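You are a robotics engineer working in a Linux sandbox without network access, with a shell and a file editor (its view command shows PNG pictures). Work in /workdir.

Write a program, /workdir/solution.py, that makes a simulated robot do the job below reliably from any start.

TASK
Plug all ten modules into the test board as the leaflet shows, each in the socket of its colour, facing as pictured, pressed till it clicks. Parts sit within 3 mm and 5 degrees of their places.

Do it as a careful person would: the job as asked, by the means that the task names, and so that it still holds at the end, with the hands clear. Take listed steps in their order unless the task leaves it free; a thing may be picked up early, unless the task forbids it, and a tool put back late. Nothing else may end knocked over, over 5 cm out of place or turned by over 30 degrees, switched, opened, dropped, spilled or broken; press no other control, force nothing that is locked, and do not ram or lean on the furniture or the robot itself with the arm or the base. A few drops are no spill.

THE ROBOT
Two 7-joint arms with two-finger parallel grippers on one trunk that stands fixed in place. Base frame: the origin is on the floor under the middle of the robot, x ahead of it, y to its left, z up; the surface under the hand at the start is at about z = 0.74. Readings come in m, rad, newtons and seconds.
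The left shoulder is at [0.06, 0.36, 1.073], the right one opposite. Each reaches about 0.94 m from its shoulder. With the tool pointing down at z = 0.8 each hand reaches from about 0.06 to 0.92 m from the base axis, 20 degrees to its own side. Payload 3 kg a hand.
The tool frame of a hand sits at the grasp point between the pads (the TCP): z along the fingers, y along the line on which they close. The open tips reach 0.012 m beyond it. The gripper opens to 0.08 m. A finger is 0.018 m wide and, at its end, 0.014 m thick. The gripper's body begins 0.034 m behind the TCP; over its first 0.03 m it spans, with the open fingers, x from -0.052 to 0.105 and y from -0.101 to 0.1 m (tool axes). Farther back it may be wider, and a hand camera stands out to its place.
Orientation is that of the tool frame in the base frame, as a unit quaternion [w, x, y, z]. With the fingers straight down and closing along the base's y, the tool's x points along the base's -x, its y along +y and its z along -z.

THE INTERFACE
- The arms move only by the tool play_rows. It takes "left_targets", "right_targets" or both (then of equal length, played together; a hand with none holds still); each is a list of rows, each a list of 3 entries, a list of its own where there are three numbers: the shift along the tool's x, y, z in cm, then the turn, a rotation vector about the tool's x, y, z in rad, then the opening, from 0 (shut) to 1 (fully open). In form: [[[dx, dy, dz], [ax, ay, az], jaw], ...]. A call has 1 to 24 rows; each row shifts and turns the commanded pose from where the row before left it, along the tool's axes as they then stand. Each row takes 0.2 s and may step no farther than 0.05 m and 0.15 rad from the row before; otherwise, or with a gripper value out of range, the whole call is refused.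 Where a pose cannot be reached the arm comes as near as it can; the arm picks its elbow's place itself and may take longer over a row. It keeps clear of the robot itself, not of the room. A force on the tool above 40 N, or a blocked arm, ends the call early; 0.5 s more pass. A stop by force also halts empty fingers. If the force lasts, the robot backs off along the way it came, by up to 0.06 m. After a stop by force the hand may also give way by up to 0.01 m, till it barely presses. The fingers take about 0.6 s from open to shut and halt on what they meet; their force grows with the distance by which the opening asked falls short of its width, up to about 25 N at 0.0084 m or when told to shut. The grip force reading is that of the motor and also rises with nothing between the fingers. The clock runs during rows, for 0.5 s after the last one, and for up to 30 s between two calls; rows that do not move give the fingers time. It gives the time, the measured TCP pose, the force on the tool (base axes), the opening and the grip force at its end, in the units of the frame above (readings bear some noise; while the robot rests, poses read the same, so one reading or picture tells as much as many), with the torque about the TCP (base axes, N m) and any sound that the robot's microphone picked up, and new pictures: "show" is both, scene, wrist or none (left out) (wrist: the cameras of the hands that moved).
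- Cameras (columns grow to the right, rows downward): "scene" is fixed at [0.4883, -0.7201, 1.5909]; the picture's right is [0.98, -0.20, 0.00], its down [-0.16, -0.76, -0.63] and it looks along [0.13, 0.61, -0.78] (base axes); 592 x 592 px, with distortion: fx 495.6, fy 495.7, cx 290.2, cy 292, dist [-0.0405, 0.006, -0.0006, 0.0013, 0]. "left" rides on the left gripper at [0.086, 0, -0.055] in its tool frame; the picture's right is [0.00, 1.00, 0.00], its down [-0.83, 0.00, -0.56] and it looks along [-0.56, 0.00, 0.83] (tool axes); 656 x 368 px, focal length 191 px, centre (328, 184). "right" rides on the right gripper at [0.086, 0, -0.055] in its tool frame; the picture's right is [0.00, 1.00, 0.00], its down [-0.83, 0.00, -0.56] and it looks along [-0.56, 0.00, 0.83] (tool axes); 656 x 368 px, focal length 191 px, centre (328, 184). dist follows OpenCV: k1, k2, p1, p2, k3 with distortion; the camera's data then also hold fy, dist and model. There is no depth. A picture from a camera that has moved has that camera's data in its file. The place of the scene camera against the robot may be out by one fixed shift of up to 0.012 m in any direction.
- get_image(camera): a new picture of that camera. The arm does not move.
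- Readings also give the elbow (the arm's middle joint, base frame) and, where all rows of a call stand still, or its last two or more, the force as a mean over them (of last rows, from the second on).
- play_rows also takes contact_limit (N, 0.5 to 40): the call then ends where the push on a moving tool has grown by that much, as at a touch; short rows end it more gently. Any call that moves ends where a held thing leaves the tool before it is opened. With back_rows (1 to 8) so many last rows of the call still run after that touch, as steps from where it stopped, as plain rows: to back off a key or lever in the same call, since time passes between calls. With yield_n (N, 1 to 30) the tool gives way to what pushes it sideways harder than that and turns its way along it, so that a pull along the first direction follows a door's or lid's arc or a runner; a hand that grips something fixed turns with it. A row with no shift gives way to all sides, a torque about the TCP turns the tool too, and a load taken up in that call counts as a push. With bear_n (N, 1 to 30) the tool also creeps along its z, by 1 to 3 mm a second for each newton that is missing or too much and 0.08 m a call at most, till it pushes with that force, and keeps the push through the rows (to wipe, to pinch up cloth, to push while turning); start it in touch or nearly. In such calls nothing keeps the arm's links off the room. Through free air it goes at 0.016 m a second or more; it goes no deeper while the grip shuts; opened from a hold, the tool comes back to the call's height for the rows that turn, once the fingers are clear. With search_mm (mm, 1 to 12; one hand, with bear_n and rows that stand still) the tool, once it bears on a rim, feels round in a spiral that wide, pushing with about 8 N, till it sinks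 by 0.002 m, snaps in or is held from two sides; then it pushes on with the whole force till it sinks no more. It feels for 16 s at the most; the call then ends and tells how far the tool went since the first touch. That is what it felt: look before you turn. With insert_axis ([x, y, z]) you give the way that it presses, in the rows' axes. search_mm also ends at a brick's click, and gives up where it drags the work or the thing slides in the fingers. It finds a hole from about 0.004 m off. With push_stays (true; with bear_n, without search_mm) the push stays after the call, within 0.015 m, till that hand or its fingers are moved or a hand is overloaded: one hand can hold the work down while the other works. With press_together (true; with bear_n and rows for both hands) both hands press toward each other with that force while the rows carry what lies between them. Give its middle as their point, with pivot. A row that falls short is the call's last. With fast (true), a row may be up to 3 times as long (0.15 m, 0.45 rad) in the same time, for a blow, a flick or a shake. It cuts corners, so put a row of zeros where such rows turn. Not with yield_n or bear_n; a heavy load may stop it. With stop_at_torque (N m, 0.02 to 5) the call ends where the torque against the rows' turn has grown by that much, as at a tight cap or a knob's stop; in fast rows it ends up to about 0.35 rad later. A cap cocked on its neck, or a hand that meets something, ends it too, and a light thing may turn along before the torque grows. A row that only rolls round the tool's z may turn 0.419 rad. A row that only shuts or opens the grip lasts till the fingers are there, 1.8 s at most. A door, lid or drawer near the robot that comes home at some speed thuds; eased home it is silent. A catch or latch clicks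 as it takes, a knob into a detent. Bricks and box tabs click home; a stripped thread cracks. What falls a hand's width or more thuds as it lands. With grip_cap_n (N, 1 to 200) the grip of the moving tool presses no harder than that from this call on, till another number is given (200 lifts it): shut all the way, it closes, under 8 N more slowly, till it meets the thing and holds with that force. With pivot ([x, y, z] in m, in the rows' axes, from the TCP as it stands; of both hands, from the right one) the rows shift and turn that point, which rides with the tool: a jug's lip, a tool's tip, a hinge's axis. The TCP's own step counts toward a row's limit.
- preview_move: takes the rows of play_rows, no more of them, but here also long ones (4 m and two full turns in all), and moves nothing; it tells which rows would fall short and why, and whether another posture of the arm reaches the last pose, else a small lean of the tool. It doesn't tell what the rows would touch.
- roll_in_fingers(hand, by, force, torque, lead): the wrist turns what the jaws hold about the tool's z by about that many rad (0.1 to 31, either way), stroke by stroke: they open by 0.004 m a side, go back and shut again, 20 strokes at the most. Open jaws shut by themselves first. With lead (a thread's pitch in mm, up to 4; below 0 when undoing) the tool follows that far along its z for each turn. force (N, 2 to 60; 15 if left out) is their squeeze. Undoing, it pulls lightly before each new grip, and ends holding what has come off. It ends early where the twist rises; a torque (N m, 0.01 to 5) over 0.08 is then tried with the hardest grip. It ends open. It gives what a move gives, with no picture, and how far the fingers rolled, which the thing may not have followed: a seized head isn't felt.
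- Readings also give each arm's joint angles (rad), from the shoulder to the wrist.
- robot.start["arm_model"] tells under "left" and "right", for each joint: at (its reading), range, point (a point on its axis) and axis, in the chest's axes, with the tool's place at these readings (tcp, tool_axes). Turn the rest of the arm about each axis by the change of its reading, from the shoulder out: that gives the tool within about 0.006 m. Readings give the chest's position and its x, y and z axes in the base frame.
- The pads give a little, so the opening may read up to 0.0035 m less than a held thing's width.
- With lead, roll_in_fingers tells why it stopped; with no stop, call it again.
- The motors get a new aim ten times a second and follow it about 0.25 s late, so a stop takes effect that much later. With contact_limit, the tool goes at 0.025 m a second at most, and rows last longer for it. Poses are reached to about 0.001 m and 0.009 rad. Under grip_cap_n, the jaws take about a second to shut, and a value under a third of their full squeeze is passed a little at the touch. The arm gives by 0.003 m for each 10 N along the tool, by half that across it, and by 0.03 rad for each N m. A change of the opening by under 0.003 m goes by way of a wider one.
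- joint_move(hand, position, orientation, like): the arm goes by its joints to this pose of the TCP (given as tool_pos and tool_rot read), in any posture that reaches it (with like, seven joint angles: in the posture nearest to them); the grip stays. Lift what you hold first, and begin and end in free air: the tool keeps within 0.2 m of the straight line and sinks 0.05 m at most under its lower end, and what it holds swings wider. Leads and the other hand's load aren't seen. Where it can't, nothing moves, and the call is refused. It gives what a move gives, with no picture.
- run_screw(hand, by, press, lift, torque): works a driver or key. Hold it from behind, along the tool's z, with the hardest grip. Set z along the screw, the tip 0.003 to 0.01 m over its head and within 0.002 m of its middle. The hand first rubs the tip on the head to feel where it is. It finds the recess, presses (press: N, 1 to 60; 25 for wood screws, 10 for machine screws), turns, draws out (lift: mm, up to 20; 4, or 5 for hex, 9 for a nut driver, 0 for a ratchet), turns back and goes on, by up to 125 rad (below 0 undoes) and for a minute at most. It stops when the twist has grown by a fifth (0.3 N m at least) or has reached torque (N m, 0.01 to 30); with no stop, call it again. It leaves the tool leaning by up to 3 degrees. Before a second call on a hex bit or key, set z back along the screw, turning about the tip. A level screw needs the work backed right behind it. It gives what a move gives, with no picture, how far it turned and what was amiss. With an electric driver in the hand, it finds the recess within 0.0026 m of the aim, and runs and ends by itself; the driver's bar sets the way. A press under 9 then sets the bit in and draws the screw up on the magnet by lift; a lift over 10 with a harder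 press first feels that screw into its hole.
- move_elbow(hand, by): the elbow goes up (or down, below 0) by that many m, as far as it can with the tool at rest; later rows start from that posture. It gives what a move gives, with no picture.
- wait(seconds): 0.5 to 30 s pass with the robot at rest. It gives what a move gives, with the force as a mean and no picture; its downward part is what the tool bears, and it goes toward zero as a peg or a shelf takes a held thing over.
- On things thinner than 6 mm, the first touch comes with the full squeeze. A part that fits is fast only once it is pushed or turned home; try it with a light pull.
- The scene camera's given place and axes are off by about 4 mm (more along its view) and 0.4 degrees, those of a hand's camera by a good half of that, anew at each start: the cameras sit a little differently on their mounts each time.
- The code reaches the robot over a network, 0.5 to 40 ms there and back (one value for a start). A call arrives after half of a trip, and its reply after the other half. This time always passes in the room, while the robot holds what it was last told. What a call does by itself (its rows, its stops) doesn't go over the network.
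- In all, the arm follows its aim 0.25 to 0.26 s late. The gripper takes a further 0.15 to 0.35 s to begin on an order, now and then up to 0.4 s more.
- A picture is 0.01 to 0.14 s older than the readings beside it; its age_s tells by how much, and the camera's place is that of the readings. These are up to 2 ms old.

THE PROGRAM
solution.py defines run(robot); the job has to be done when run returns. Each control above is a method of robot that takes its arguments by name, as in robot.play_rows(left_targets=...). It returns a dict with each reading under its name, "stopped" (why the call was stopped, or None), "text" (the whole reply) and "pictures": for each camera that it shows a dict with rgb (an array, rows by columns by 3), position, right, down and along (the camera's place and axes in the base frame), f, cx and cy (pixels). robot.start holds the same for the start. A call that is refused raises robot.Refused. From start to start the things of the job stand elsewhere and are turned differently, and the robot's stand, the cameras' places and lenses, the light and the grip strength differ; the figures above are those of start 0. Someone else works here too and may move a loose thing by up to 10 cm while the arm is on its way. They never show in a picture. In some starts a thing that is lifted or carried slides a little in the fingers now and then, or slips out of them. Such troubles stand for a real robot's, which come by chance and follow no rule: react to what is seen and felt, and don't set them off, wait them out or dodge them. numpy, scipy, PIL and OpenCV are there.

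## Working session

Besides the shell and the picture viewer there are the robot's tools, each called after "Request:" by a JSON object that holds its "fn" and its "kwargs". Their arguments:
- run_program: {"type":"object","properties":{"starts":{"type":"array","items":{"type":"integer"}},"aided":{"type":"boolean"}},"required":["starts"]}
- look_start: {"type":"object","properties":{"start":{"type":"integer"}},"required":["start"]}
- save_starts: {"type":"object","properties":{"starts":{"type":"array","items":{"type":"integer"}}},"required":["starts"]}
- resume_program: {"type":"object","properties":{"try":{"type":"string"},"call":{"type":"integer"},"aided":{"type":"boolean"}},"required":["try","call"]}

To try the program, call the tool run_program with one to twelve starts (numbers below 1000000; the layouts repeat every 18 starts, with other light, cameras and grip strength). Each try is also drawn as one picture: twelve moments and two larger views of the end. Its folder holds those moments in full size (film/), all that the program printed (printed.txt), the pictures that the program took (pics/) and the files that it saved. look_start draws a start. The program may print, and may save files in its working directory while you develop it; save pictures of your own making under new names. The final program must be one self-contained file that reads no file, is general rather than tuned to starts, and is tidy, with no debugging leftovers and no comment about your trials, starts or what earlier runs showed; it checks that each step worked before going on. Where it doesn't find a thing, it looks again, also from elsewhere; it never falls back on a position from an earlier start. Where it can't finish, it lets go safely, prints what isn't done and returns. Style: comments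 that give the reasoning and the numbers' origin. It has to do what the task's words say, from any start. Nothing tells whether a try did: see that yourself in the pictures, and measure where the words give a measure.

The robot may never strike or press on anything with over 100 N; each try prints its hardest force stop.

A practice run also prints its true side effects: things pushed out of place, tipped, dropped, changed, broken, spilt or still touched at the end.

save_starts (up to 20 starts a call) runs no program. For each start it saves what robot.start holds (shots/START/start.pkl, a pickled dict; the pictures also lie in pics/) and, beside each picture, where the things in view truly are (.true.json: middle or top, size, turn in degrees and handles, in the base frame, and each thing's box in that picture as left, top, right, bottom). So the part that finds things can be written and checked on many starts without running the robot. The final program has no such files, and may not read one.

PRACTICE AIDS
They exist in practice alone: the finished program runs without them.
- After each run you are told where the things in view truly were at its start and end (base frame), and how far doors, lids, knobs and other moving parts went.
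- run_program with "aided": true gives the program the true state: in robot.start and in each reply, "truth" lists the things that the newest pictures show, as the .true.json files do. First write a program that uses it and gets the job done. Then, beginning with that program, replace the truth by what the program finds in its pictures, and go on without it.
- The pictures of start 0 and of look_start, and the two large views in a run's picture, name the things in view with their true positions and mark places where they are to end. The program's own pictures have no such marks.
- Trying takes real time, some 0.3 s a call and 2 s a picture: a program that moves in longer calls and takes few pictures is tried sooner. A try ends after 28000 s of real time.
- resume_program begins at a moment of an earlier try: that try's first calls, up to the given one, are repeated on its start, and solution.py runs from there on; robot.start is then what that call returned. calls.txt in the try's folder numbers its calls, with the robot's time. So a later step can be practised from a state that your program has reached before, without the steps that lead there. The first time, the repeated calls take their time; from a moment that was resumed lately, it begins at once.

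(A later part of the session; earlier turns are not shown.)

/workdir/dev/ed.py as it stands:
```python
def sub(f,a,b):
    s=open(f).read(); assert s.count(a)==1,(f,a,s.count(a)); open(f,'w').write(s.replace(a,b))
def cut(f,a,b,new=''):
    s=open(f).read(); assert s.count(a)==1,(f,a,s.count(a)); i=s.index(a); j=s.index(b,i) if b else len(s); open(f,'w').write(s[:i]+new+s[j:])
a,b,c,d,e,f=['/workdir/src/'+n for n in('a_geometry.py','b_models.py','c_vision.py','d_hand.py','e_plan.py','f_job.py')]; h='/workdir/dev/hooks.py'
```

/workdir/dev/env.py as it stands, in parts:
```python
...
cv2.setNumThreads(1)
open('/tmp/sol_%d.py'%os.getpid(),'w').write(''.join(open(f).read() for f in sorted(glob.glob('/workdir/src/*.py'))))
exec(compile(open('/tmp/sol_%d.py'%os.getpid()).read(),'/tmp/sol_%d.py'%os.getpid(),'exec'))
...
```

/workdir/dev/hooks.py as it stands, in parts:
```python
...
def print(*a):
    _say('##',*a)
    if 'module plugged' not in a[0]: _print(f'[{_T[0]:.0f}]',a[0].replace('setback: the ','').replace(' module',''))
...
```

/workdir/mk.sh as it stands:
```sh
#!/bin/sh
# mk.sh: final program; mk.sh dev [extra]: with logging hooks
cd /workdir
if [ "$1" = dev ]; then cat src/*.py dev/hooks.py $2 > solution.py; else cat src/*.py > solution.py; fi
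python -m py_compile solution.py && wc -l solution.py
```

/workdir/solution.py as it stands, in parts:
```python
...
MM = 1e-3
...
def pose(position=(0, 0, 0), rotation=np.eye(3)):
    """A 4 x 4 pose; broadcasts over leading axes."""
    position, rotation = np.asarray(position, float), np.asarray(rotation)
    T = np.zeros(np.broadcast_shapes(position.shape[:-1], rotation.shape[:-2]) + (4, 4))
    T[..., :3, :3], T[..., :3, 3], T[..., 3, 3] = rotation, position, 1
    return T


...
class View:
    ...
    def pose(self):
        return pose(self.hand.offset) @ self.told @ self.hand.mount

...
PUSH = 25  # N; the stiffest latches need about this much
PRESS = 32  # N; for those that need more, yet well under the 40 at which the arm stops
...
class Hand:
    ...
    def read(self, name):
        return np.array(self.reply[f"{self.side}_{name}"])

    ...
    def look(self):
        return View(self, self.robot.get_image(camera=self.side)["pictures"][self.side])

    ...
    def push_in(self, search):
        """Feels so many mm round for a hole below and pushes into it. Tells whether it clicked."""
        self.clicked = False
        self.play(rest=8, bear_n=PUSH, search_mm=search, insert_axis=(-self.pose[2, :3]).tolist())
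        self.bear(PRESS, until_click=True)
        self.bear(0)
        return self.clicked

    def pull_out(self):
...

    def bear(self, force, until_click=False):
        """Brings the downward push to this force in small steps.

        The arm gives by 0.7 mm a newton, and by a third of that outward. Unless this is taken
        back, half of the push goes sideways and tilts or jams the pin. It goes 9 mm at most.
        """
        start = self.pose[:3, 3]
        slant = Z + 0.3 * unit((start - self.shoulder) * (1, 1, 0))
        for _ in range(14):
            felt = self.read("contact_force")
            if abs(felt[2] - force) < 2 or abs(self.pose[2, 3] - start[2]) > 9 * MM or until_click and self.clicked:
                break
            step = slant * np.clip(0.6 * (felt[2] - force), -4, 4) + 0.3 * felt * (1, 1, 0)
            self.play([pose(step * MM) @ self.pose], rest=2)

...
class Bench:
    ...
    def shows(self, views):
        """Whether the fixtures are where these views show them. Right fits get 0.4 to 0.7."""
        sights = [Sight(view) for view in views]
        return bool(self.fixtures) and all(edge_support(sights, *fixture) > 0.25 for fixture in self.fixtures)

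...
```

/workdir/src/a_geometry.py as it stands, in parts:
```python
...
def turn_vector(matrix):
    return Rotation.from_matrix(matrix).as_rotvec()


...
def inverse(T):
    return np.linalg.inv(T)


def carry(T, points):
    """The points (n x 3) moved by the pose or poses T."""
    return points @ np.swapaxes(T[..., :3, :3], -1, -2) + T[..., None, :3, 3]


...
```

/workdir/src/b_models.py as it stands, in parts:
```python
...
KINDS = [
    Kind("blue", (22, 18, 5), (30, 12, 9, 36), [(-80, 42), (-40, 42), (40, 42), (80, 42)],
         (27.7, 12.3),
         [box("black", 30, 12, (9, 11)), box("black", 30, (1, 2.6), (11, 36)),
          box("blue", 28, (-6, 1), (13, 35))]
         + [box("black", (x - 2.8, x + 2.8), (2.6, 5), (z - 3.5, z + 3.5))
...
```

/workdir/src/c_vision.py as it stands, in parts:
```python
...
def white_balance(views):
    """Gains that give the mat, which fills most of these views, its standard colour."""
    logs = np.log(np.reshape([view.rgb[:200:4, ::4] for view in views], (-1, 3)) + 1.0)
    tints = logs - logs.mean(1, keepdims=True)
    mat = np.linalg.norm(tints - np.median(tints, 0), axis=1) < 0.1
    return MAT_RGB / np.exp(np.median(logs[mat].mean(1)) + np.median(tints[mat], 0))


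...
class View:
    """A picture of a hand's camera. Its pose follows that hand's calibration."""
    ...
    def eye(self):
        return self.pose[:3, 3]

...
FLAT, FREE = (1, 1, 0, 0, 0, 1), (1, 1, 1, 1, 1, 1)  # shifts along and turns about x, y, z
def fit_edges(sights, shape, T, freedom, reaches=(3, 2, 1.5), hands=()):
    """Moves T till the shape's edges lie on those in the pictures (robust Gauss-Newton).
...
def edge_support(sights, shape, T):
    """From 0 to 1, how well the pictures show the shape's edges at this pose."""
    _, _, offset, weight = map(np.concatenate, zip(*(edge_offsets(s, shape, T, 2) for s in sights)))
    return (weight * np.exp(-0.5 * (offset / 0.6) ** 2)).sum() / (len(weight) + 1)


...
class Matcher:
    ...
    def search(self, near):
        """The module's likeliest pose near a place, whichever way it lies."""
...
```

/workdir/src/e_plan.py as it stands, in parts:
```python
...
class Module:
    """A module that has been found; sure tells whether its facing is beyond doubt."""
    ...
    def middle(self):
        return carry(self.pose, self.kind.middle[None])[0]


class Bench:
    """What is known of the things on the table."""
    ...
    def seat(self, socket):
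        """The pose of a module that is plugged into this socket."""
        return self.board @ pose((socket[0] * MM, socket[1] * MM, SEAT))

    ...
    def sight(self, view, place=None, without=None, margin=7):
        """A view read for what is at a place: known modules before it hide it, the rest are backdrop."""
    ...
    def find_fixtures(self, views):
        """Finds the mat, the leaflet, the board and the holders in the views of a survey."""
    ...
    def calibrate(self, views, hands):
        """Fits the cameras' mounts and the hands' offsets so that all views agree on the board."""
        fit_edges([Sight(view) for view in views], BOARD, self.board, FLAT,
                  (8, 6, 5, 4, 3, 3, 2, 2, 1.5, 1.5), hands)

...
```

```bash
cd /workdir && python - <<'EOF'
import re,glob,numpy as np
rows=[]
for f in sorted(glob.glob('runs/01[89]*/log.txt')+glob.glob('runs/02*/log.txt')):
    for l in open(f):
        m=re.search(r'confirms (\w+) (\w+) off \[(.*?)\] \[(.*?)\] (\S+) TRUE d(\[.*?\]) yaw(\S+) tilt(\d+)/(\d+)',l)
        if m: rows.append((f.split('/')[1],l[1:7],m.group(1),m.group(2),float(m.group(3)),float(m.group(4)),float(m.group(5)),round(float(np.linalg.norm(eval(m.group(6)))),1),m.group(7),m.group(8),m.group(9)))
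        elif 'confirms' in l: print(f,l.strip())
print(len(rows))
for r in rows:
    if r[2]=='False' or r[7]>2.5 or r[6]<0.4: print(*r)
EOF
```

```text
500
018_start207  649.2 False black 0.8 0.5 0.66 0.9 -32 95 94
018_start208  407.9 False black 0.3 -0.2 0.53 0.7 180 91 91
019_start212  798.3 False beige 0.8 -2.9 0.01 60.3 12 0 38
019_start224  915.1 False beige 0.4 -2.9 0.01 80.5 9 0 38
020_start236  399.1 True blue 0.2 2.8 0.37 0.8 -0 88 90
020_start236 2042.2 False beige 0.7 -0.2 0.56 1.2 -0 179 180
020_start237  857.6 True black 2.3 1.9 0.49 182.2 42 98 0
020_start237  948.3 False black 1.6 2.7 0.31 78.6 154 91 0
020_start237 1543.5 True black 0.4 1.5 0.38 0.7 -179 91 91
020_start237 1623.4 False black 2.0 -3.0 0.09 96.8 171 91 91
020_start246  451.2 True blue 0.6 2.3 0.38 0.1 -0 179 180
020_start249  960.0 False blue 1.1 -2.9 0.17 27.7 178 0 90
020_start249 1930.0 False black 0.3 -0.1 0.62 1.0 31 93 94
021_start254  360.4 False blue 0.1 2.9 0.34 1.4 0 88 90
021_start254  496.4 False blue 0.2 2.8 0.3 1.6 -0 88 90
021_start254 1054.8 False blue 3.6 1.3 0.53 1.3 1 0 0
021_start258  739.9 True blue 1.1 2.7 0.36 1.1 -0 88 90
021_start258  898.6 False blue 1.8 2.2 0.31 0.9 0 87 90
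021_start260 1252.7 False blue 1.9 -1.4 0.12 15.4 143 0 90
021_start266 1566.8 False black 1.2 0.7 0.33 0.6 92 95 94
022_start276  443.8 False yellow 1.1 0.2 0.47 0.8 -0 0 0
022_start276  544.0 False yellow 2.2 0.2 0.5 0.8 -0 0 0
022_start281  551.0 False yellow 1.5 0.2 0.53 1.0 -0 0 0
022_start281  839.0 False yellow 1.4 0.2 0.54 1.0 -0 0 1
```

```bash
cd /workdir && ls runs/022_start270 runs/022_start270/film; ls runs/022_start270/pics | head -5; ls runs/022_start270/pics | tail -5; ls runs/002_start1 runs/002_start1/pics | head -40; df -h /workdir | tail -1; du -sh runs
```

```text
runs/022_start270:
calls.txt
film
film.png
job.pkl
log.txt
pics
printed.txt
solution.py

runs/022_start270/film:
00_0s.png
01_46s.png
02_72s.png
03_113s.png
04_184s.png
05_278s.png
06_351s.png
07_496s.png
08_680s.png
09_888s.png
10_985s.png
11_1150s.png
000_left.json
000_left.png
000_right.json
000_right.png
000_scene.json
735_right.png
738_right.json
738_right.png
739_right.json
739_right.png
runs/002_start1:
pics

runs/002_start1/pics:
000_scene.png
/dev/vda        252G  3.4G   78G   5% /
1.8G	runs
```

```bash
cd /workdir/dev && python - <<'EOF'
from ed import *
sub(d,'''        self.bear(PRESS, until_click=True)
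        self.bear(0)
''','''        self.bear(PRESS, until_click=True)
        self.bear(PUSH, most=2 * MM)  # a latch takes up to 4 degrees askew; this seats it squarely
        self.bear(0)
''')
sub(d,'''    def bear(self, force, until_click=False):
        """Brings the downward push to this force in small steps.

        The arm gives by 0.7 mm a newton, and by a third of that outward. Unless this is taken
        back, half of the push goes sideways and tilts or jams the pin. It goes 9 mm at most.
        """''','''    def bear(self, force, most=9 * MM, until_click=False):
        """Brings the downward push to this force in small steps, going so far at the most.

        The arm gives by 0.7 mm a newton, and by a third of that outward. Unless this is taken
        back, half of the push goes sideways and tilts or jams the pin.
        """''')
sub(d,"abs(self.pose[2, 3] - start[2]) > 9 * MM or","abs(self.pose[2, 3] - start[2]) > most or")
EOF
cd .. && ./mk.sh && python -m pyflakes solution.py 2>&1 | head; awk 'length>120' solution.py | wc -l
```

```text
1824 solution.py
python3.13: No module named pyflakes
0
```

```bash
cd /workdir && cat > dev/unused.py <<'EOF'
import ast,collections,re
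s=open('/workdir/solution.py').read(); t=ast.parse(s)
load=collections.Counter(); defs=[]
for n in ast.walk(t):
    if isinstance(n,ast.Name): (load.update([n.id]) if isinstance(n.ctx,ast.Load) else defs.append(n.id))
    elif isinstance(n,ast.Attribute): (load.update([n.attr]) if isinstance(n.ctx,ast.Load) else defs.append(n.attr))
    elif isinstance(n,(ast.FunctionDef,ast.ClassDef)): defs.append(n.name)
    elif isinstance(n,ast.alias): defs.append((n.asname or n.name).split('.')[0])
print('never read:',sorted({d for d in defs if not load[d]}))
for f in ast.walk(t):
    if isinstance(f,ast.FunctionDef):
        used={n.id for n in ast.walk(f) if isinstance(n,ast.Name) and isinstance(n.ctx,ast.Load)}
        st={n.id for n in ast.walk(f) if isinstance(n,ast.Name) and isinstance(n.ctx,ast.Store)}|{a.arg for a in f.args.args}
        u=st-used-{'_','self'}
        if u: print(f.name,u)
print([l for l in s.split('\n') if re.search(r'\b(start \d|trial|run \d|debug|TODO|open\(|pickle|truth)',l)])
EOF
python dev/unused.py; head -c 600 runs/022_start270/calls.txt; cat runs/022_start270/pics/739_right.json
```

```text
never read: ['_', '__init__', 'run']
[]
1 0.1 s preview_move
2 3.2 s play_rows
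3 3.3 s preview_move
4 6.9 s play_rows
5 6.9 s get_image
6 7.0 s preview_move
7 10.5 s play_rows
8 10.6 s get_image
9 10.6 s preview_move
10 14.2 s play_rows
11 14.2 s get_image
12 14.3 s preview_move
13 17.8 s play_rows
14 17.9 s get_image
15 17.9 s preview_move
16 23.3 s play_rows
17 26.6 s play_rows
18 26.7 s get_image
19 26.7 s preview_move
20 30.3 s play_rows
21 30.3 s get_image
22 30.4 s preview_move
23 34.1 s play_rows
24 34.2 s get_image
25 34.3 s preview_move
26 39.6 s play_rows
27 43.0 s play_rows
28 44.5 s play_rows
29 46.1 s joint_move
30 46.2{"position": [0.6645, -0.2435, 0.8712], "right": [-1.0, -0.0009, -0.0034], "down": [-0.0026, 0.826, 0.5637], "along": [0.0024, 0.5637, -0.8259], "f": 191.3, "cx": 328.0, "cy": 184.0, "age_s": 0.031}
```

```bash
cd /workdir/dev && python - <<'EOF'
from ed import *
s=open(a).read()
open(a,'w').write('''"""Plugs ten modules into the test board, in the order and facing that the leaflet shows.

The hand cameras survey the table, and models of the board, the holders and the modules are fitted
to their pictures. A module is plugged in one go if it can be gripped from above; otherwise it is
first stood upright on the open mat. Each grip is checked by its width, each insertion by the
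latch's click, and the whole board by a last look. After a setback the robot looks again.
"""
'''+s)
EOF
cd .. && ./mk.sh && cp solution.py dev/final_v1.py
```

```text
1831 solution.py
```

Request:
{"fn": "run_program", "kwargs": {"starts": [288,289,290,291,292,293]}}

```text
start 288: the program ran to its end; ended at 1658 s after 852 calls; force stops 0; side effects: none; picture: runs/023_start288/film.png
truly, at the start (base frame, m): blue speed module middle [0.754, 0.345, 0.758], turned 143.0 degrees; blue speed module middle [0.51, -0.053, 0.758], turned 80.0 degrees; blue speed module middle [0.55, -0.118, 0.758], turned -43.0 degrees; blue speed module middle [0.85, -0.015, 0.746], turned 99.0 degrees; teal flight module middle [0.582, -0.191, 0.754], turned 22.0 degrees; beige satellite module middle [0.808, -0.035, 0.753], turned -61.0 degrees; white radio module middle [0.618, -0.125, 0.758], turned -90.0 degrees; purple video module middle [0.594, -0.51, 0.752], turned -25.0 degrees; black filter module middle [0.913, -0.347, 0.758], turned 171.0 degrees; yellow power plug middle [0.821, -0.164, 0.75], turned 175.0 degrees; speed module holder middle [0.69, 0.177, 0.748], turned -90.0 degrees; module holder middle [0.715, -0.36, 0.748], turned -90.0 degrees
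truly, at the end (base frame, m): blue speed module middle [0.753, -0.01, 0.775], turned -91.0 degrees; blue speed module middle [0.753, -0.13, 0.775], turned -89.0 degrees; blue speed module middle [0.753, -0.17, 0.775], turned -90.0 degrees; blue speed module middle [0.753, -0.05, 0.775], turned -90.0 degrees; teal flight module middle [0.688, -0.09, 0.771], turned -90.0 degrees; beige satellite module middle [0.707, -0.022, 0.768], turned -90.0 degrees; white radio module middle [0.664, -0.022, 0.775], turned -90.0 degrees; purple video module middle [0.707, -0.158, 0.769], turned -90.0 degrees; black filter module middle [0.753, -0.09, 0.775], turned -89.0 degrees; yellow power plug middle [0.664, -0.159, 0.775], turned -90.0 degrees; module holder middle [0.715, -0.36, 0.748], turned -90.0 degrees; speed module holder middle [0.69, 0.177, 0.748], turned -90.0 degrees
setback: the beige module has left the fingers
blue module plugged
blue module plugged
setback: the blue module hangs too low in the fingers
blue module plugged
blue module plugged
black module plugged
teal module plugged
beige module plugged
purple module plugged
white module plugged
yellow module plugged
all ten modules are plugged

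start 289: the program ran to its end; ended at 1629 s after 856 calls; force stops 0; side effects: none; picture: runs/023_start289/film.png
truly, at the start (base frame, m): blue speed module middle [0.577, 0.089, 0.758], turned -2.0 degrees; blue speed module middle [0.521, 0.417, 0.758], turned -165.0 degrees; blue speed module middle [0.587, 0.247, 0.758], turned -13.0 degrees; blue speed module middle [0.615, 0.148, 0.75], turned -50.0 degrees; teal flight module middle [0.58, -0.203, 0.76], turned 82.0 degrees; beige satellite module middle [0.844, 0.043, 0.751], turned -160.0 degrees; white radio module middle [0.807, -0.058, 0.758], turned -4.0 degrees; purple video module middle [0.523, 0.146, 0.752], turned 175.0 degrees; black filter module middle [0.834, -0.186, 0.758], turned 137.0 degrees; yellow power plug middle [0.518, -0.034, 0.758], turned -135.0 degrees; module holder middle [0.636, -0.184, 0.748], turned -78.0 degrees; speed module holder middle [0.69, 0.377, 0.748], turned -90.0 degrees
truly, at the end (base frame, m): blue speed module middle [0.753, 0.15, 0.775], turned -90.0 degrees; blue speed module middle [0.753, 0.19, 0.775], turned -90.0 degrees; blue speed module middle [0.753, 0.07, 0.775], turned -90.0 degrees; blue speed module middle [0.754, 0.03, 0.775], turned -90.0 degrees; teal flight module middle [0.688, 0.11, 0.771], turned -90.0 degrees; beige satellite module middle [0.707, 0.178, 0.768], turned -90.0 degrees; white radio module middle [0.664, 0.178, 0.775], turned -90.0 degrees; purple video module middle [0.707, 0.042, 0.769], turned -90.0 degrees; black filter module middle [0.753, 0.11, 0.775], turned -90.0 degrees; yellow power plug middle [0.664, 0.042, 0.774], turned -90.0 degrees; speed module holder middle [0.69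, 0.377, 0.748], turned -90.0 degrees; module holder middle [0.636, -0.184, 0.748], turned -78.0 degrees
setback: the blue module could not be gripped
setback: the blue module could not be gripped
setback: the blue module could not be gripped
setback: the blue module could not be gripped
blue module plugged
blue module plugged
setback: the blue module could not be gripped
blue module plugged
blue module plugged
black module plugged
teal module plugged
beige module plugged
setback: the purple module is not where it was
purple module plugged
white module plugged
yellow module plugged
all ten modules are plugged

start 290: the program ran to its end; ended at 1158 s after 621 calls; force stops 0; side effects: none; picture: runs/023_start290/film.png
truly, at the start (base frame, m): blue speed module middle [0.43, 0.139, 0.746], turned -7.0 degrees; blue speed module middle [0.522, 0.098, 0.758], turned 175.0 degrees; blue speed module middle [0.441, 0.319, 0.764], turned 91.0 degrees; blue speed module middle [0.82, -0.046, 0.758], turned -146.0 degrees; teal flight module middle [0.791, 0.033, 0.754], turned -174.0 degrees; beige satellite module middle [0.726, -0.286, 0.757], turned 52.0 degrees; white radio module middle [0.502, -0.037, 0.758], turned 87.0 degrees; purple video module middle [0.672, -0.106, 0.758], turned 69.0 degrees; black filter module middle [0.697, -0.205, 0.764], turned 45.0 degrees; yellow power plug middle [0.748, -0.416, 0.746], turned -8.0 degrees; module holder middle [0.672, -0.292, 0.748], turned -95.0 degrees; speed module holder middle [0.518, 0.252, 0.748], turned -93.0 degrees
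truly, at the end (base frame, m): blue speed module middle [0.703, -0.03, 0.775], turned -90.0 degrees; blue speed module middle [0.703, 0.09, 0.775], turned -90.0 degrees; blue speed module middle [0.703, 0.05, 0.775], turned -90.0 degrees; blue speed module middle [0.703, -0.07, 0.775], turned -90.0 degrees; teal flight module middle [0.638, 0.01, 0.771], turned -90.0 degrees; beige satellite module middle [0.657, 0.078, 0.768], turned -90.0 degrees; white radio module middle [0.614, 0.078, 0.775], turned -90.0 degrees; purple video module middle [0.657, -0.058, 0.769], turned -90.0 degrees; black filter module middle [0.703, 0.009, 0.775], turned -91.0 degrees; yellow power plug middle [0.614, -0.058, 0.775], turned -90.0 degrees; module holder middle [0.672, -0.292, 0.748], turned -95.0 degrees; speed module holder middle [0.518, 0.252, 0.748], turned -93.0 degrees
blue module plugged
blue module plugged
blue module plugged
blue module plugged
black module plugged
teal module plugged
beige module plugged
purple module plugged
white module plugged
yellow module plugged
all ten modules are plugged

start 291: the program ran to its end; ended at 1156 s after 615 calls; force stops 0; side effects: none; picture: runs/023_start291/film.png
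truly, at the start (base frame, m): blue speed module middle [0.753, 0.267, 0.758], turned 129.0 degrees; blue speed module middle [0.534, 0.103, 0.758], turned 178.0 degrees; blue speed module middle [0.456, 0.182, 0.758], turned 150.0 degrees; blue speed module middle [0.445, -0.013, 0.758], turned -27.0 degrees; teal flight module middle [0.68, -0.247, 0.76], turned -176.0 degrees; beige satellite module middle [0.712, -0.15, 0.751], turned 176.0 degrees; white radio module middle [0.787, -0.116, 0.758], turned -28.0 degrees; purple video module middle [0.567, -0.074, 0.755], turned 157.0 degrees; black filter module middle [0.759, -0.082, 0.748], turned -22.0 degrees; yellow power plug middle [0.565, -0.282, 0.764], turned 177.0 degrees; speed module holder middle [0.64, 0.277, 0.748], turned -90.0 degrees; module holder middle [0.626, -0.302, 0.748], turned -101.0 degrees
truly, at the end (base frame, m): blue speed module middle [0.703, -0.03, 0.775], turned -90.0 degrees; blue speed module middle [0.703, 0.09, 0.775], turned -90.0 degrees; blue speed module middle [0.703, 0.05, 0.775], turned -90.0 degrees; blue speed module middle [0.703, -0.07, 0.775], turned -90.0 degrees; teal flight module middle [0.638, 0.01, 0.771], turned -90.0 degrees; beige satellite module middle [0.657, 0.078, 0.768], turned -90.0 degrees; white radio module middle [0.614, 0.078, 0.775], turned -90.0 degrees; purple video module middle [0.657, -0.058, 0.769], turned -89.0 degrees; black filter module middle [0.703, 0.01, 0.775], turned -89.0 degrees; yellow power plug middle [0.614, -0.058, 0.775], turned -90.0 degrees; module holder middle [0.626, -0.302, 0.748], turned -101.0 degrees; speed module holder middle [0.64, 0.277, 0.748], turned -90.0 degrees
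blue module plugged
blue module plugged
blue module plugged
blue module plugged
black module plugged
teal module plugged
beige module plugged
purple module plugged
white module plugged
yellow module plugged
all ten modules are plugged

start 292: the program ran to its end; ended at 1072 s after 580 calls; force stops 0; side effects: none; picture: runs/023_start292/film.png
truly, at the start (base frame, m): blue speed module middle [0.758, 0.38, 0.764], turned 139.0 degrees; blue speed module middle [0.789, 0.264, 0.764], turned -169.0 degrees; blue speed module middle [0.566, 0.089, 0.758], turned -141.0 degrees; blue speed module middle [0.626, -0.009, 0.758], turned -153.0 degrees; teal flight module middle [0.696, -0.416, 0.757], turned -89.0 degrees; beige satellite module middle [0.612, -0.084, 0.751], turned -38.0 degrees; white radio module middle [0.585, -0.286, 0.758], turned -120.0 degrees; purple video module middle [0.842, -0.145, 0.752], turned 33.0 degrees; black filter module middle [0.561, -0.088, 0.758], turned -152.0 degrees; yellow power plug middle [0.856, -0.297, 0.764], turned 111.0 degrees; module holder middle [0.757, -0.301, 0.748], turned -81.0 degrees; speed module holder middle [0.752, 0.317, 0.748], turned -74.0 degrees
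truly, at the end (base frame, m): blue speed module middle [0.803, -0.03, 0.775], turned -90.0 degrees; blue speed module middle [0.803, 0.05, 0.775], turned -90.0 degrees; blue speed module middle [0.803, -0.07, 0.775], turned -89.0 degrees; blue speed module middle [0.802, 0.089, 0.775], turned -90.0 degrees; teal flight module middle [0.738, 0.01, 0.771], turned -90.0 degrees; beige satellite module middle [0.757, 0.077, 0.768], turned -91.0 degrees; white radio module middle [0.714, 0.078, 0.775], turned -90.0 degrees; purple video module middle [0.757, -0.058, 0.769], turned -90.0 degrees; black filter module middle [0.803, 0.01, 0.775], turned -91.0 degrees; yellow power plug middle [0.714, -0.058, 0.775], turned -90.0 degrees; speed module holder middle [0.752, 0.317, 0.748], turned -74.0 degrees; module holder middle [0.757, -0.301, 0.748], turned -81.0 degrees
blue module plugged
blue module plugged
blue module plugged
blue module plugged
black module plugged
teal module plugged
beige module plugged
purple module plugged
white module plugged
yellow module plugged
all ten modules are plugged

start 293: the program ran to its end; ended at 1303 s after 740 calls; force stops 0; side effects: none; picture: runs/023_start293/film.png
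truly, at the start (base frame, m): blue speed module middle [0.647, 0.459, 0.758], turned 70.0 degrees; blue speed module middle [0.825, 0.38, 0.758], turned 179.0 degrees; blue speed module middle [0.681, 0.412, 0.764], turned -152.0 degrees; blue speed module middle [0.779, 0.227, 0.758], turned -122.0 degrees; teal flight module middle [0.596, -0.083, 0.758], turned -28.0 degrees; beige satellite module middle [0.832, -0.215, 0.751], turned 79.0 degrees; white radio module middle [0.809, -0.073, 0.758], turned -28.0 degrees; purple video module middle [0.509, 0.092, 0.752], turned 55.0 degrees; black filter module middle [0.484, -0.327, 0.758], turned -136.0 degrees; yellow power plug middle [0.469, -0.08, 0.758], turned 68.0 degrees; speed module holder middle [0.64, 0.328, 0.748], turned -90.0 degrees; module holder middle [0.665, -0.21, 0.748], turned -90.0 degrees
truly, at the end (base frame, m): blue speed module middle [0.703, -0.02, 0.775], turned -90.0 degrees; blue speed module middle [0.703, 0.02, 0.775], turned -90.0 degrees; blue speed module middle [0.703, 0.1, 0.775], turned -90.0 degrees; blue speed module middle [0.703, 0.14, 0.775], turned -90.0 degrees; teal flight module middle [0.638, 0.06, 0.771], turned -90.0 degrees; beige satellite module middle [0.657, 0.128, 0.768], turned -90.0 degrees; white radio module middle [0.614, 0.128, 0.775], turned -90.0 degrees; purple video module middle [0.657, -0.008, 0.769], turned -90.0 degrees; black filter module middle [0.703, 0.06, 0.775], turned -90.0 degrees; yellow power plug middle [0.614, -0.008, 0.775], turned -90.0 degrees; speed module holder middle [0.64, 0.328, 0.748], turned -90.0 degrees; module holder middle [0.665, -0.21, 0.748], turned -90.0 degrees
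blue module plugged
blue module plugged
blue module plugged
blue module plugged
black module plugged
teal module plugged
beige module plugged
purple module plugged
white module plugged
yellow module plugged
setback: the yellow module does not sit in its socket
yellow module plugged
all ten modules are plugged
```

View /workdir/runs/023_start289/film.png

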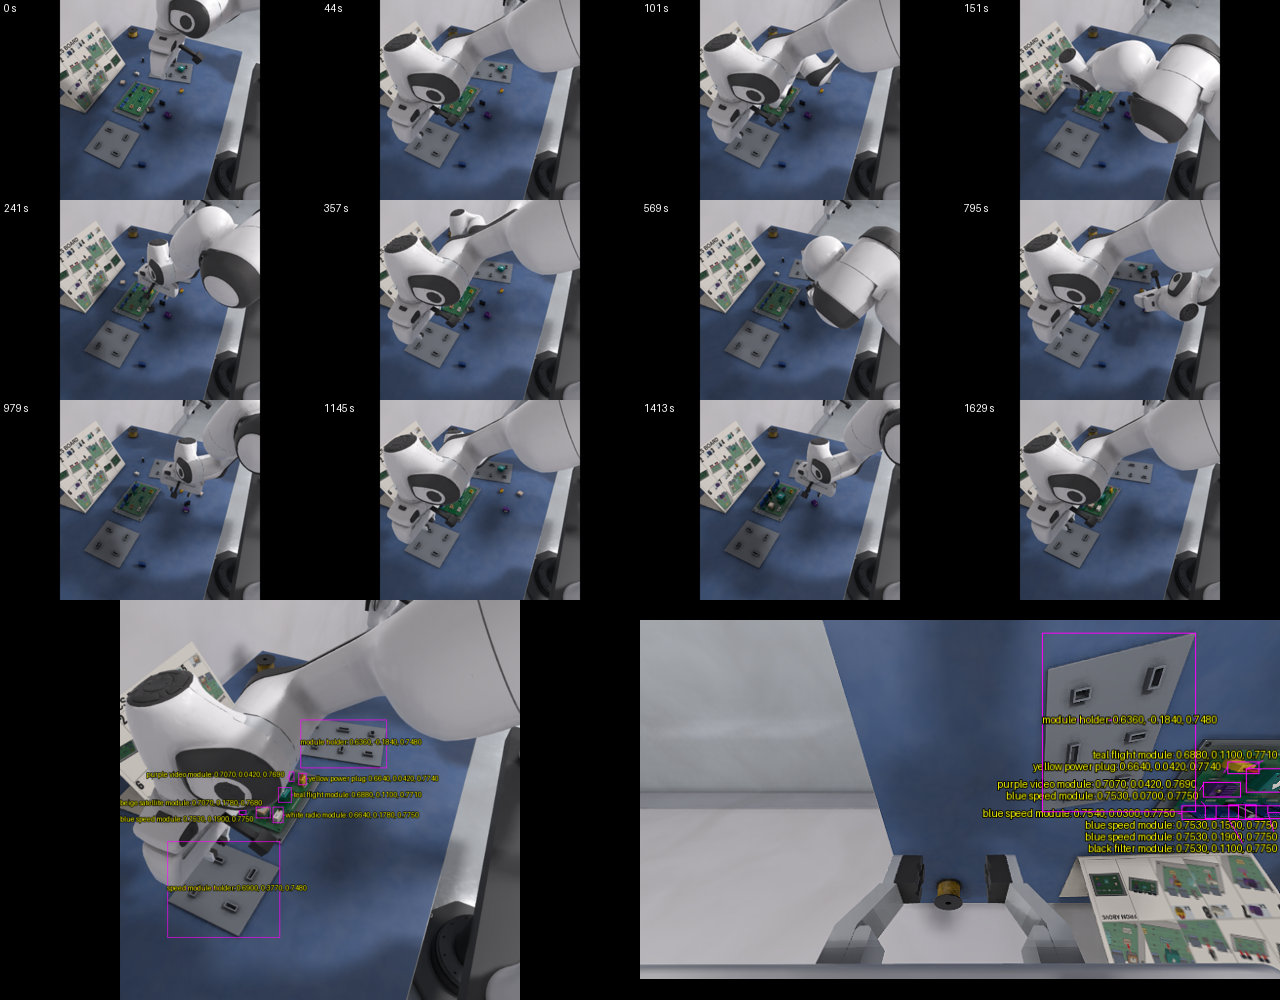

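```bash
cd /workdir && cat > dev/picl.py <<'EOF'
import json,glob,sys,re,numpy as np
run=sys.argv[1]; calls={int(l.split()[0]):float(l.split()[1]) for l in open(f'/workdir/runs/{run}/calls.txt') if l[0].isdigit()}
fs=sorted(glob.glob(f'/workdir/runs/{run}/pics/*.json'),key=lambda f:int(re.search(r'/(\d+)_',f[f.rindex('/'):]).group(1)))
gi=[(int(l.split()[0]),float(l.split()[1])) for l in open(f'/workdir/runs/{run}/calls.txt') if 'get_image' in l]
fs=[f for f in fs if '/000_' not in f]
print(len(fs),len(gi))
for k,(f,g) in enumerate(zip(fs,gi)):
    j=json.load(open(f)); p=np.array(j['position']); a=np.array(j['along'])
    if int(sys.argv[2])<=g[1]<=int(sys.argv[3]): print(k,f.split('/')[-1][:-5],g,p.round(3),(p+a*(0.76-p[2])/a[2]).round(3)[:2])
EOF
python dev/picl.py 023_start289 250 900
```

```text
109 109
37 167_left (138, 256.9) [0.842 0.137 0.868] [0.775 0.028]
38 170_left (141, 261.1) [ 0.844 -0.024  0.906] [ 0.807 -0.024]
39 174_left (145, 270.4) [0.724 0.046 0.854] [0.849 0.069]
40 178_left (148, 280.4) [ 0.434 -0.082  0.875] [ 0.513 -0.083]
41 181_left (151, 284.4) [0.518 0.069 0.879] [ 0.56  -0.001]
42 185_left (155, 290.9) [ 0.607 -0.081  0.877] [ 0.527 -0.08 ]
43 189_left (158, 300.9) [0.616 0.024 0.846] [ 0.532 -0.06 ]
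44 192_left (161, 306.5) [0.431 0.017 0.878] [ 0.471 -0.051]
45 198_right (166, 317.3) [ 0.729 -0.104  0.868] [ 0.856 -0.047]
46 202_right (170, 326.2) [ 0.86  -0.088  0.887] [ 0.774 -0.088]
47 205_right (173, 328.6) [0.807 0.043 0.875] [0.732 0.022]
48 209_right (176, 338.8) [ 0.88  -0.276  0.876] [ 0.812 -0.236]
49 212_right (179, 344.0) [ 0.731 -0.189  0.874] [ 0.771 -0.122]
50 216_right (183, 350.6) [ 0.881 -0.102  0.877] [ 0.802 -0.102]
51 220_right (186, 360.2) [ 0.666 -0.254  0.878] [ 0.588 -0.233]
52 224_right (190, 367.3) [ 0.48  -0.206  0.875] [ 0.548 -0.167]
53 227_right (193, 371.2) [ 0.581 -0.105  0.876] [ 0.649 -0.145]
54 236_right (201, 391.7) [0.529 0.086 0.833] [0.581 0.12 ]
55 259_right (222, 439.4) [0.511 0.01  0.876] [0.455 0.066]
56 262_right (225, 444.8) [0.35  0.039 0.877] [0.419 0.079]
57 265_right (228, 448.0) [0.459 0.148 0.875] [0.535 0.128]
58 274_left (236, 466.4) [0.745 0.007 0.809] [0.808 0.031]
59 305_right (265, 528.6) [ 0.388 -0.113  0.886] [ 0.448 -0.053]
60 308_right (268, 533.0) [0.421 0.04  0.876] [0.49  0.001]
61 313_right (272, 542.1) [ 0.52  -0.119  0.845] [ 0.436 -0.036]
62 326_left (284, 573.2) [0.561 0.012 0.787] [0.513 0.025]
63 334_left (292, 584.7) [0.51  0.071 0.876] [0.43  0.071]
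64 338_left (296, 592.7) [0.348 0.041 0.877] [0.426 0.02 ]
65 341_left (299, 595.9) [ 0.457 -0.069  0.877] [ 0.526 -0.028]
66 361_right (317, 636.9) [0.51  0.008 0.878] [0.433 0.029]
67 365_right (321, 644.0) [0.349 0.037 0.875] [0.417 0.076]
68 368_right (324, 648.0) [0.459 0.147 0.876] [0.527 0.108]
69 388_left (343, 691.4) [0.51  0.01  0.876] [0.434 0.03 ]
70 392_left (347, 697.5) [0.403 0.136 0.877] [0.403 0.057]
71 396_left (351, 704.1) [ 0.376 -0.007  0.86 ] [0.494 0.048]
72 412_left (366, 740.5) [0.51 0.01 0.88] [0.431 0.031]
73 415_left (369, 745.3) [0.403 0.136 0.876] [0.383 0.06 ]
74 420_left (373, 751.4) [ 0.364 -0.015  0.877] [ 0.443 -0.015]
75 453_right (405, 824.1) [ 0.412 -0.043  0.875] [0.432 0.032]
76 456_right (408, 829.1) [0.556 0.037 0.876] [0.479 0.058]
77 459_right (411, 832.3) [0.458 0.135 0.876] [0.391 0.096]
78 469_left (420, 854.6) [0.503 0.268 0.853] [0.565 0.254]
```

```bash
cd /workdir && cat > dev/crops.py <<'EOF'
import json,sys,numpy as np,cv2
run=sys.argv[1]; P=np.array(eval(sys.argv[2])); out=[]
for n in sys.argv[3:]:
    import glob
    f=glob.glob(f'/workdir/runs/{run}/pics/{n}_*.png')[0]; j=json.load(open(f[:-3]+'json')); im=cv2.imread(f)
    d=P-j['position']; u=j['f']*(d@j['right'])/(d@j['along'])+j['cx']; v=j['f']*(d@j['down'])/(d@j['along'])+j['cy']
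    c=cv2.resize(cv2.getRectSubPix(im,(110,110),(float(u),float(v))),(275,275),interpolation=cv2.INTER_CUBIC); cv2.putText(c,n,(3,15),0,.5,(0,255,255)); out.append(c)
while len(out)%6: out.append(out[0]*0)
cv2.imwrite('/workdir/v.png',np.vstack([np.hstack(out[i:i+6]) for i in range(0,len(out),6)]))
EOF
python dev/crops.py 023_start289 "[0.46,0.06,0.75]" 259 262 265 326 334 338 341 361 365 368 388 392 396 412 415 420 453 456; awk '$1>=280 && $1<=345' runs/023_start289/calls.txt | tr '\n' ';'
```

```text
280 568.7 s play_rows;281 570.2 s play_rows;282 571.7 s play_rows;283 573.2 s play_rows;284 573.2 s get_image;285 574.5 s play_rows;286 575.6 s play_rows;287 577.1 s play_rows;288 580.0 s play_rows;289 581.5 s play_rows;290 581.6 s preview_move;291 584.7 s play_rows;292 584.7 s get_image;293 584.7 s preview_move;294 590.0 s play_rows;295 592.7 s play_rows;296 592.7 s get_image;297 592.8 s preview_move;298 595.9 s play_rows;299 595.9 s get_image;300 603.4 s preview_move;301 608.5 s play_rows;302 608.5 s preview_move;303 608.5 s preview_move;304 614.4 s play_rows;305 618.3 s play_rows;306 621.5 s play_rows;307 623.0 s play_rows;308 624.5 s play_rows;309 626.0 s play_rows;310 627.2 s play_rows;311 628.4 s play_rows;312 629.9 s play_rows;313 632.6 s play_rows;314 634.1 s play_rows;315 634.2 s preview_move;316 636.9 s play_rows;317 636.9 s get_image;318 637.0 s preview_move;319 642.3 s play_rows;320 644.0 s play_rows;321 644.0 s get_image;322 644.1 s preview_move;323 648.0 s play_rows;324 648.0 s get_image;325 655.5 s preview_move;326 660.8 s play_rows;327 661.7 s play_rows;328 661.7 s preview_move;329 661.7 s preview_move;330 667.4 s play_rows;331 672.5 s play_rows;332 675.8 s play_rows;333 677.3 s play_rows;334 678.8 s play_rows;335 680.3 s play_rows;336 681.5 s play_rows;337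 682.6 s play_rows;338 684.1 s play_rows;339 686.9 s play_rows;340 688.4 s play_rows;341 688.5 s preview_move;342 691.4 s play_rows;343 691.4 s get_image;344 691.4 s preview_move;345 696.7 s play_rows;
```

View /workdir/v.png

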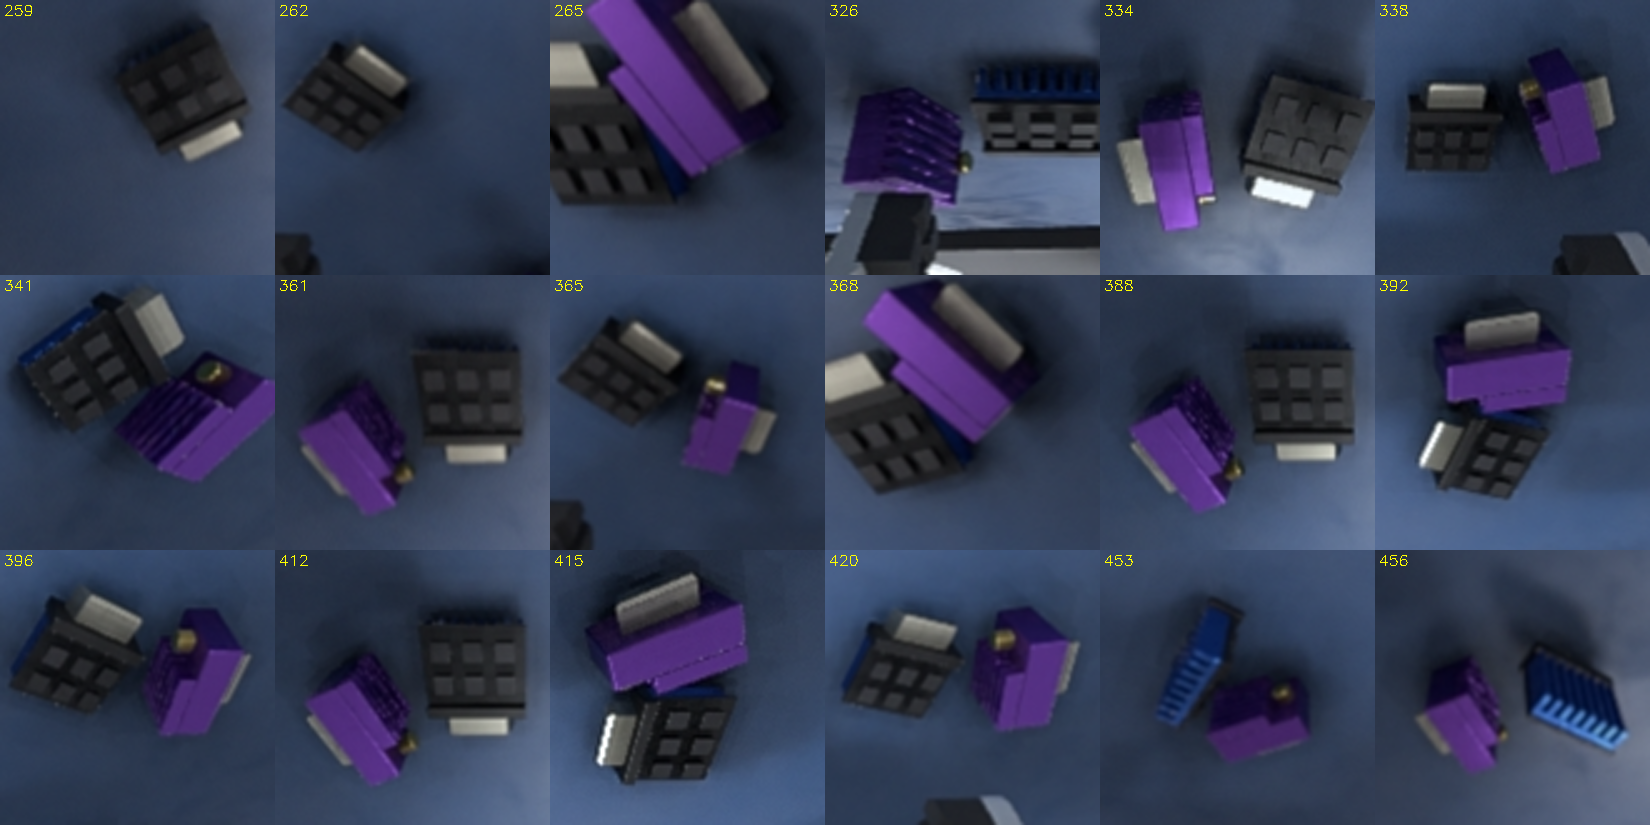

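```bash
cd /workdir && cat dev/jl.py && cat > dev/offl.py <<'EOF'
"""Rebuilds views and calibration from a run folder of the final program."""
import json,glob,re,sys,types
exec(''.join(open(f).read() for f in sorted(glob.glob('/workdir/src/*.py'))))
class H:
    def __init__(s,side): s.side=side; s.mount,s.offset,s.balance=np.eye(4),np.zeros(3),np.ones(3)
    def read(s,n): return 0.08
def load(run):
    hands={s:H(s) for s in('left','right')}; V={}
    fs=sorted((int(f.split('/')[-1].split('_')[0]),f) for f in glob.glob(f'/workdir/runs/{run}/pics/*.json'))
    for n,f in fs:
        if n==0: continue
        j=json.load(open(f)); j['rgb']=cv2.imread(f[:-4]+'png')[...,::-1].copy(); V[n]=View(hands[f.split('_')[-1][:-5]],j)
    L=list(V.values()); sv=L[:14]
    for h in hands.values(): h.balance=white_balance([v for v in sv if v.hand is h])
    b=Bench(); b.find_fixtures(sv); b.calibrate(L[:22],list(hands.values())); b.find_fixtures(L[:22])
    return b,V
def plug_all(b):
    b.modules=[]
    for k in KINDS:
        for so in k.sockets: m=Module(k,b.seat(so),True); m.socket=so; b.modules.append(m)
def measure(b,m,views):
    S=[b.sight(v,m.middle,m,3) for v in views]; seen=fit_edges(S,m.kind.shape,m.pose,FREE,(4,3,2,1.5)); off=inverse(m.pose)@seen
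    return np.linalg.norm(carry(off,m.kind.middle[None])-m.kind.middle)/MM, np.degrees(turn_vector(off[:3,:3])), edge_support(S,m.kind.shape,seen)
EOF
python dev/picl.py 023_start293 1000 1400
```

```text
from env import *
class FH:
    def __init__(s,side): s.side=side
def job(run):
    f=glob.glob(f'/workdir/runs/{run}/job.pkl')[0]; J=pickle.load(open(f,'rb')); J['files']=[x for x in sorted(glob.glob(f'/workdir/runs/{run}/pics/*.png'),key=lambda x:int(x.split('/')[-1].split('_')[0])) if '/000_' not in x]; J['H']={k:FH(k) for k in('left','right')}
    for k,h in J['H'].items(): h.mount,h.offset,h.balance=J['state']['hands'][k]
    return J
def view(J,i):
    p=J['pics'][i]; v=View.__new__(View); v.hand=J['H'][p['side']]; v.rgb=np.array(Image.open(J['files'][i]).convert('RGB')); v.focal=p['f']; v.centre=p['centre']; v.told=p['told']; v.width=p['width']; v.id=i; v.truth=p['truth']; return v
def bench(J,st=None):
    st=st or J['state']; b=Bench(); b.board=st['fix'][0]; b.leaflet=st['leaf']; b.fixtures=list(zip([BOARD]+HOLDERS,st['fix'])); b.ground=np.float32(J['ground']); b.region=J['region']
    for n,T,so in st['mods']: m=Module(K[n],T,True); m.socket=so; b.modules.append(m)
    for k,h in J['H'].items(): h.mount,h.offset,h.balance=st['hands'][k]
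    return b
def oddsim(o): return cv2.applyColorMap(np.uint8((o+3)/6*255),cv2.COLORMAP_JET)[...,::-1]
93 93
68 643_left (589, 1057.8) [0.58  0.158 0.883] [0.652 0.116]
69 646_left (592, 1062.5) [0.743 0.156 0.886] [0.701 0.082]
70 650_left (596, 1070.7) [0.661 0.017 0.884] [0.721 0.077]
71 653_left (599, 1073.3) [ 0.583 -0.034  0.886] [ 0.666 -0.012]
72 657_left (603, 1080.4) [0.704 0.091 0.884] [0.663 0.018]
73 660_left (606, 1084.2) [ 0.743 -0.036  0.885] [ 0.657 -0.035]
74 663_left (609, 1086.8) [0.696 0.04  0.88 ] [0.618 0.019]
75 667_left (613, 1094.5) [ 0.521 -0.008  0.886] [ 0.603 -0.03 ]
76 670_left (616, 1097.7) [ 0.615 -0.099  0.883] [ 0.687 -0.057]
77 673_left (619, 1102.1) [0.569 0.073 0.884] [0.629 0.013]
78 678_left (624, 1107.0) [0.534 0.039 0.882] [ 0.593 -0.02 ]
79 681_left (627, 1111.8) [0.698 0.04  0.883] [ 0.639 -0.019]
80 685_left (630, 1115.6) [ 0.613 -0.1    0.884] [ 0.532 -0.078]
81 688_left (633, 1125.7) [ 0.713 -0.063  0.862] [ 0.593 -0.009]
82 692_left (637, 1133.0) [0.613 0.105 0.861] [ 0.588 -0.03 ]
83 728_left (672, 1189.2) [0.501 0.1   0.876] [0.522 0.024]
84 731_left (675, 1193.2) [ 0.413 -0.05   0.875] [ 0.488 -0.07 ]
85 735_left (679, 1201.5) [ 0.59  -0.05   0.877] [ 0.51 -0.05]
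86 743_left (687, 1215.7) [0.503 0.086 0.851] [0.503 0.024]
87 778_left (721, 1269.6) [0.661 0.202 0.887] [0.684 0.119]
88 781_left (724, 1274.4) [0.614 0.032 0.886] [0.696 0.054]
89 785_left (728, 1283.7) [0.756 0.11  0.886] [0.671 0.11 ]
90 788_left (731, 1285.7) [0.744 0.056 0.885] [0.662 0.034]
91 792_left (735, 1293.4) [0.566 0.012 0.884] [ 0.647 -0.01 ]
92 795_left (738, 1297.2) [ 0.662 -0.082  0.886] [ 0.723 -0.021]
```

```bash
cd /workdir/dev && cat > t293.py <<'EOF'
from offl import *
b,V=load('023_start293'); plug_all(b); m=b.modules[-1]
for ids in ([643,646,650,653,657,660],[663,667,670,673],[678,681,685],[678,681,685,688,692],[778,781,785,788,792,795]):
    print(ids,[np.round(x,2) for x in measure(b,m,[V[i] for i in ids])])
EOF
python t293.py; cd ..; python dev/crops.py 023_start293 "[0.614,-0.008,0.775]" 653 657 660 663 667 670 673 678 681 685 688 692 788 792 795
```

```text
[643, 646, 650, 653, 657, 660] [np.float64(1.22), array([ 3.72, -0.51,  0.73]), np.float64(0.51)]
[663, 667, 670, 673] [np.float64(1.29), array([ 4.13, -0.28,  0.21]), np.float64(0.58)]
[678, 681, 685] [np.float64(1.19), array([ 4.9 , -0.55, -0.  ]), np.float64(0.58)]
[678, 681, 685, 688, 692] [np.float64(1.16), array([ 4.94, -0.28,  0.08]), np.float64(0.56)]
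[778, 781, 785, 788, 792, 795] [np.float64(0.59), array([ 1.13,  0.07, -0.08]), np.float64(0.48)]
```

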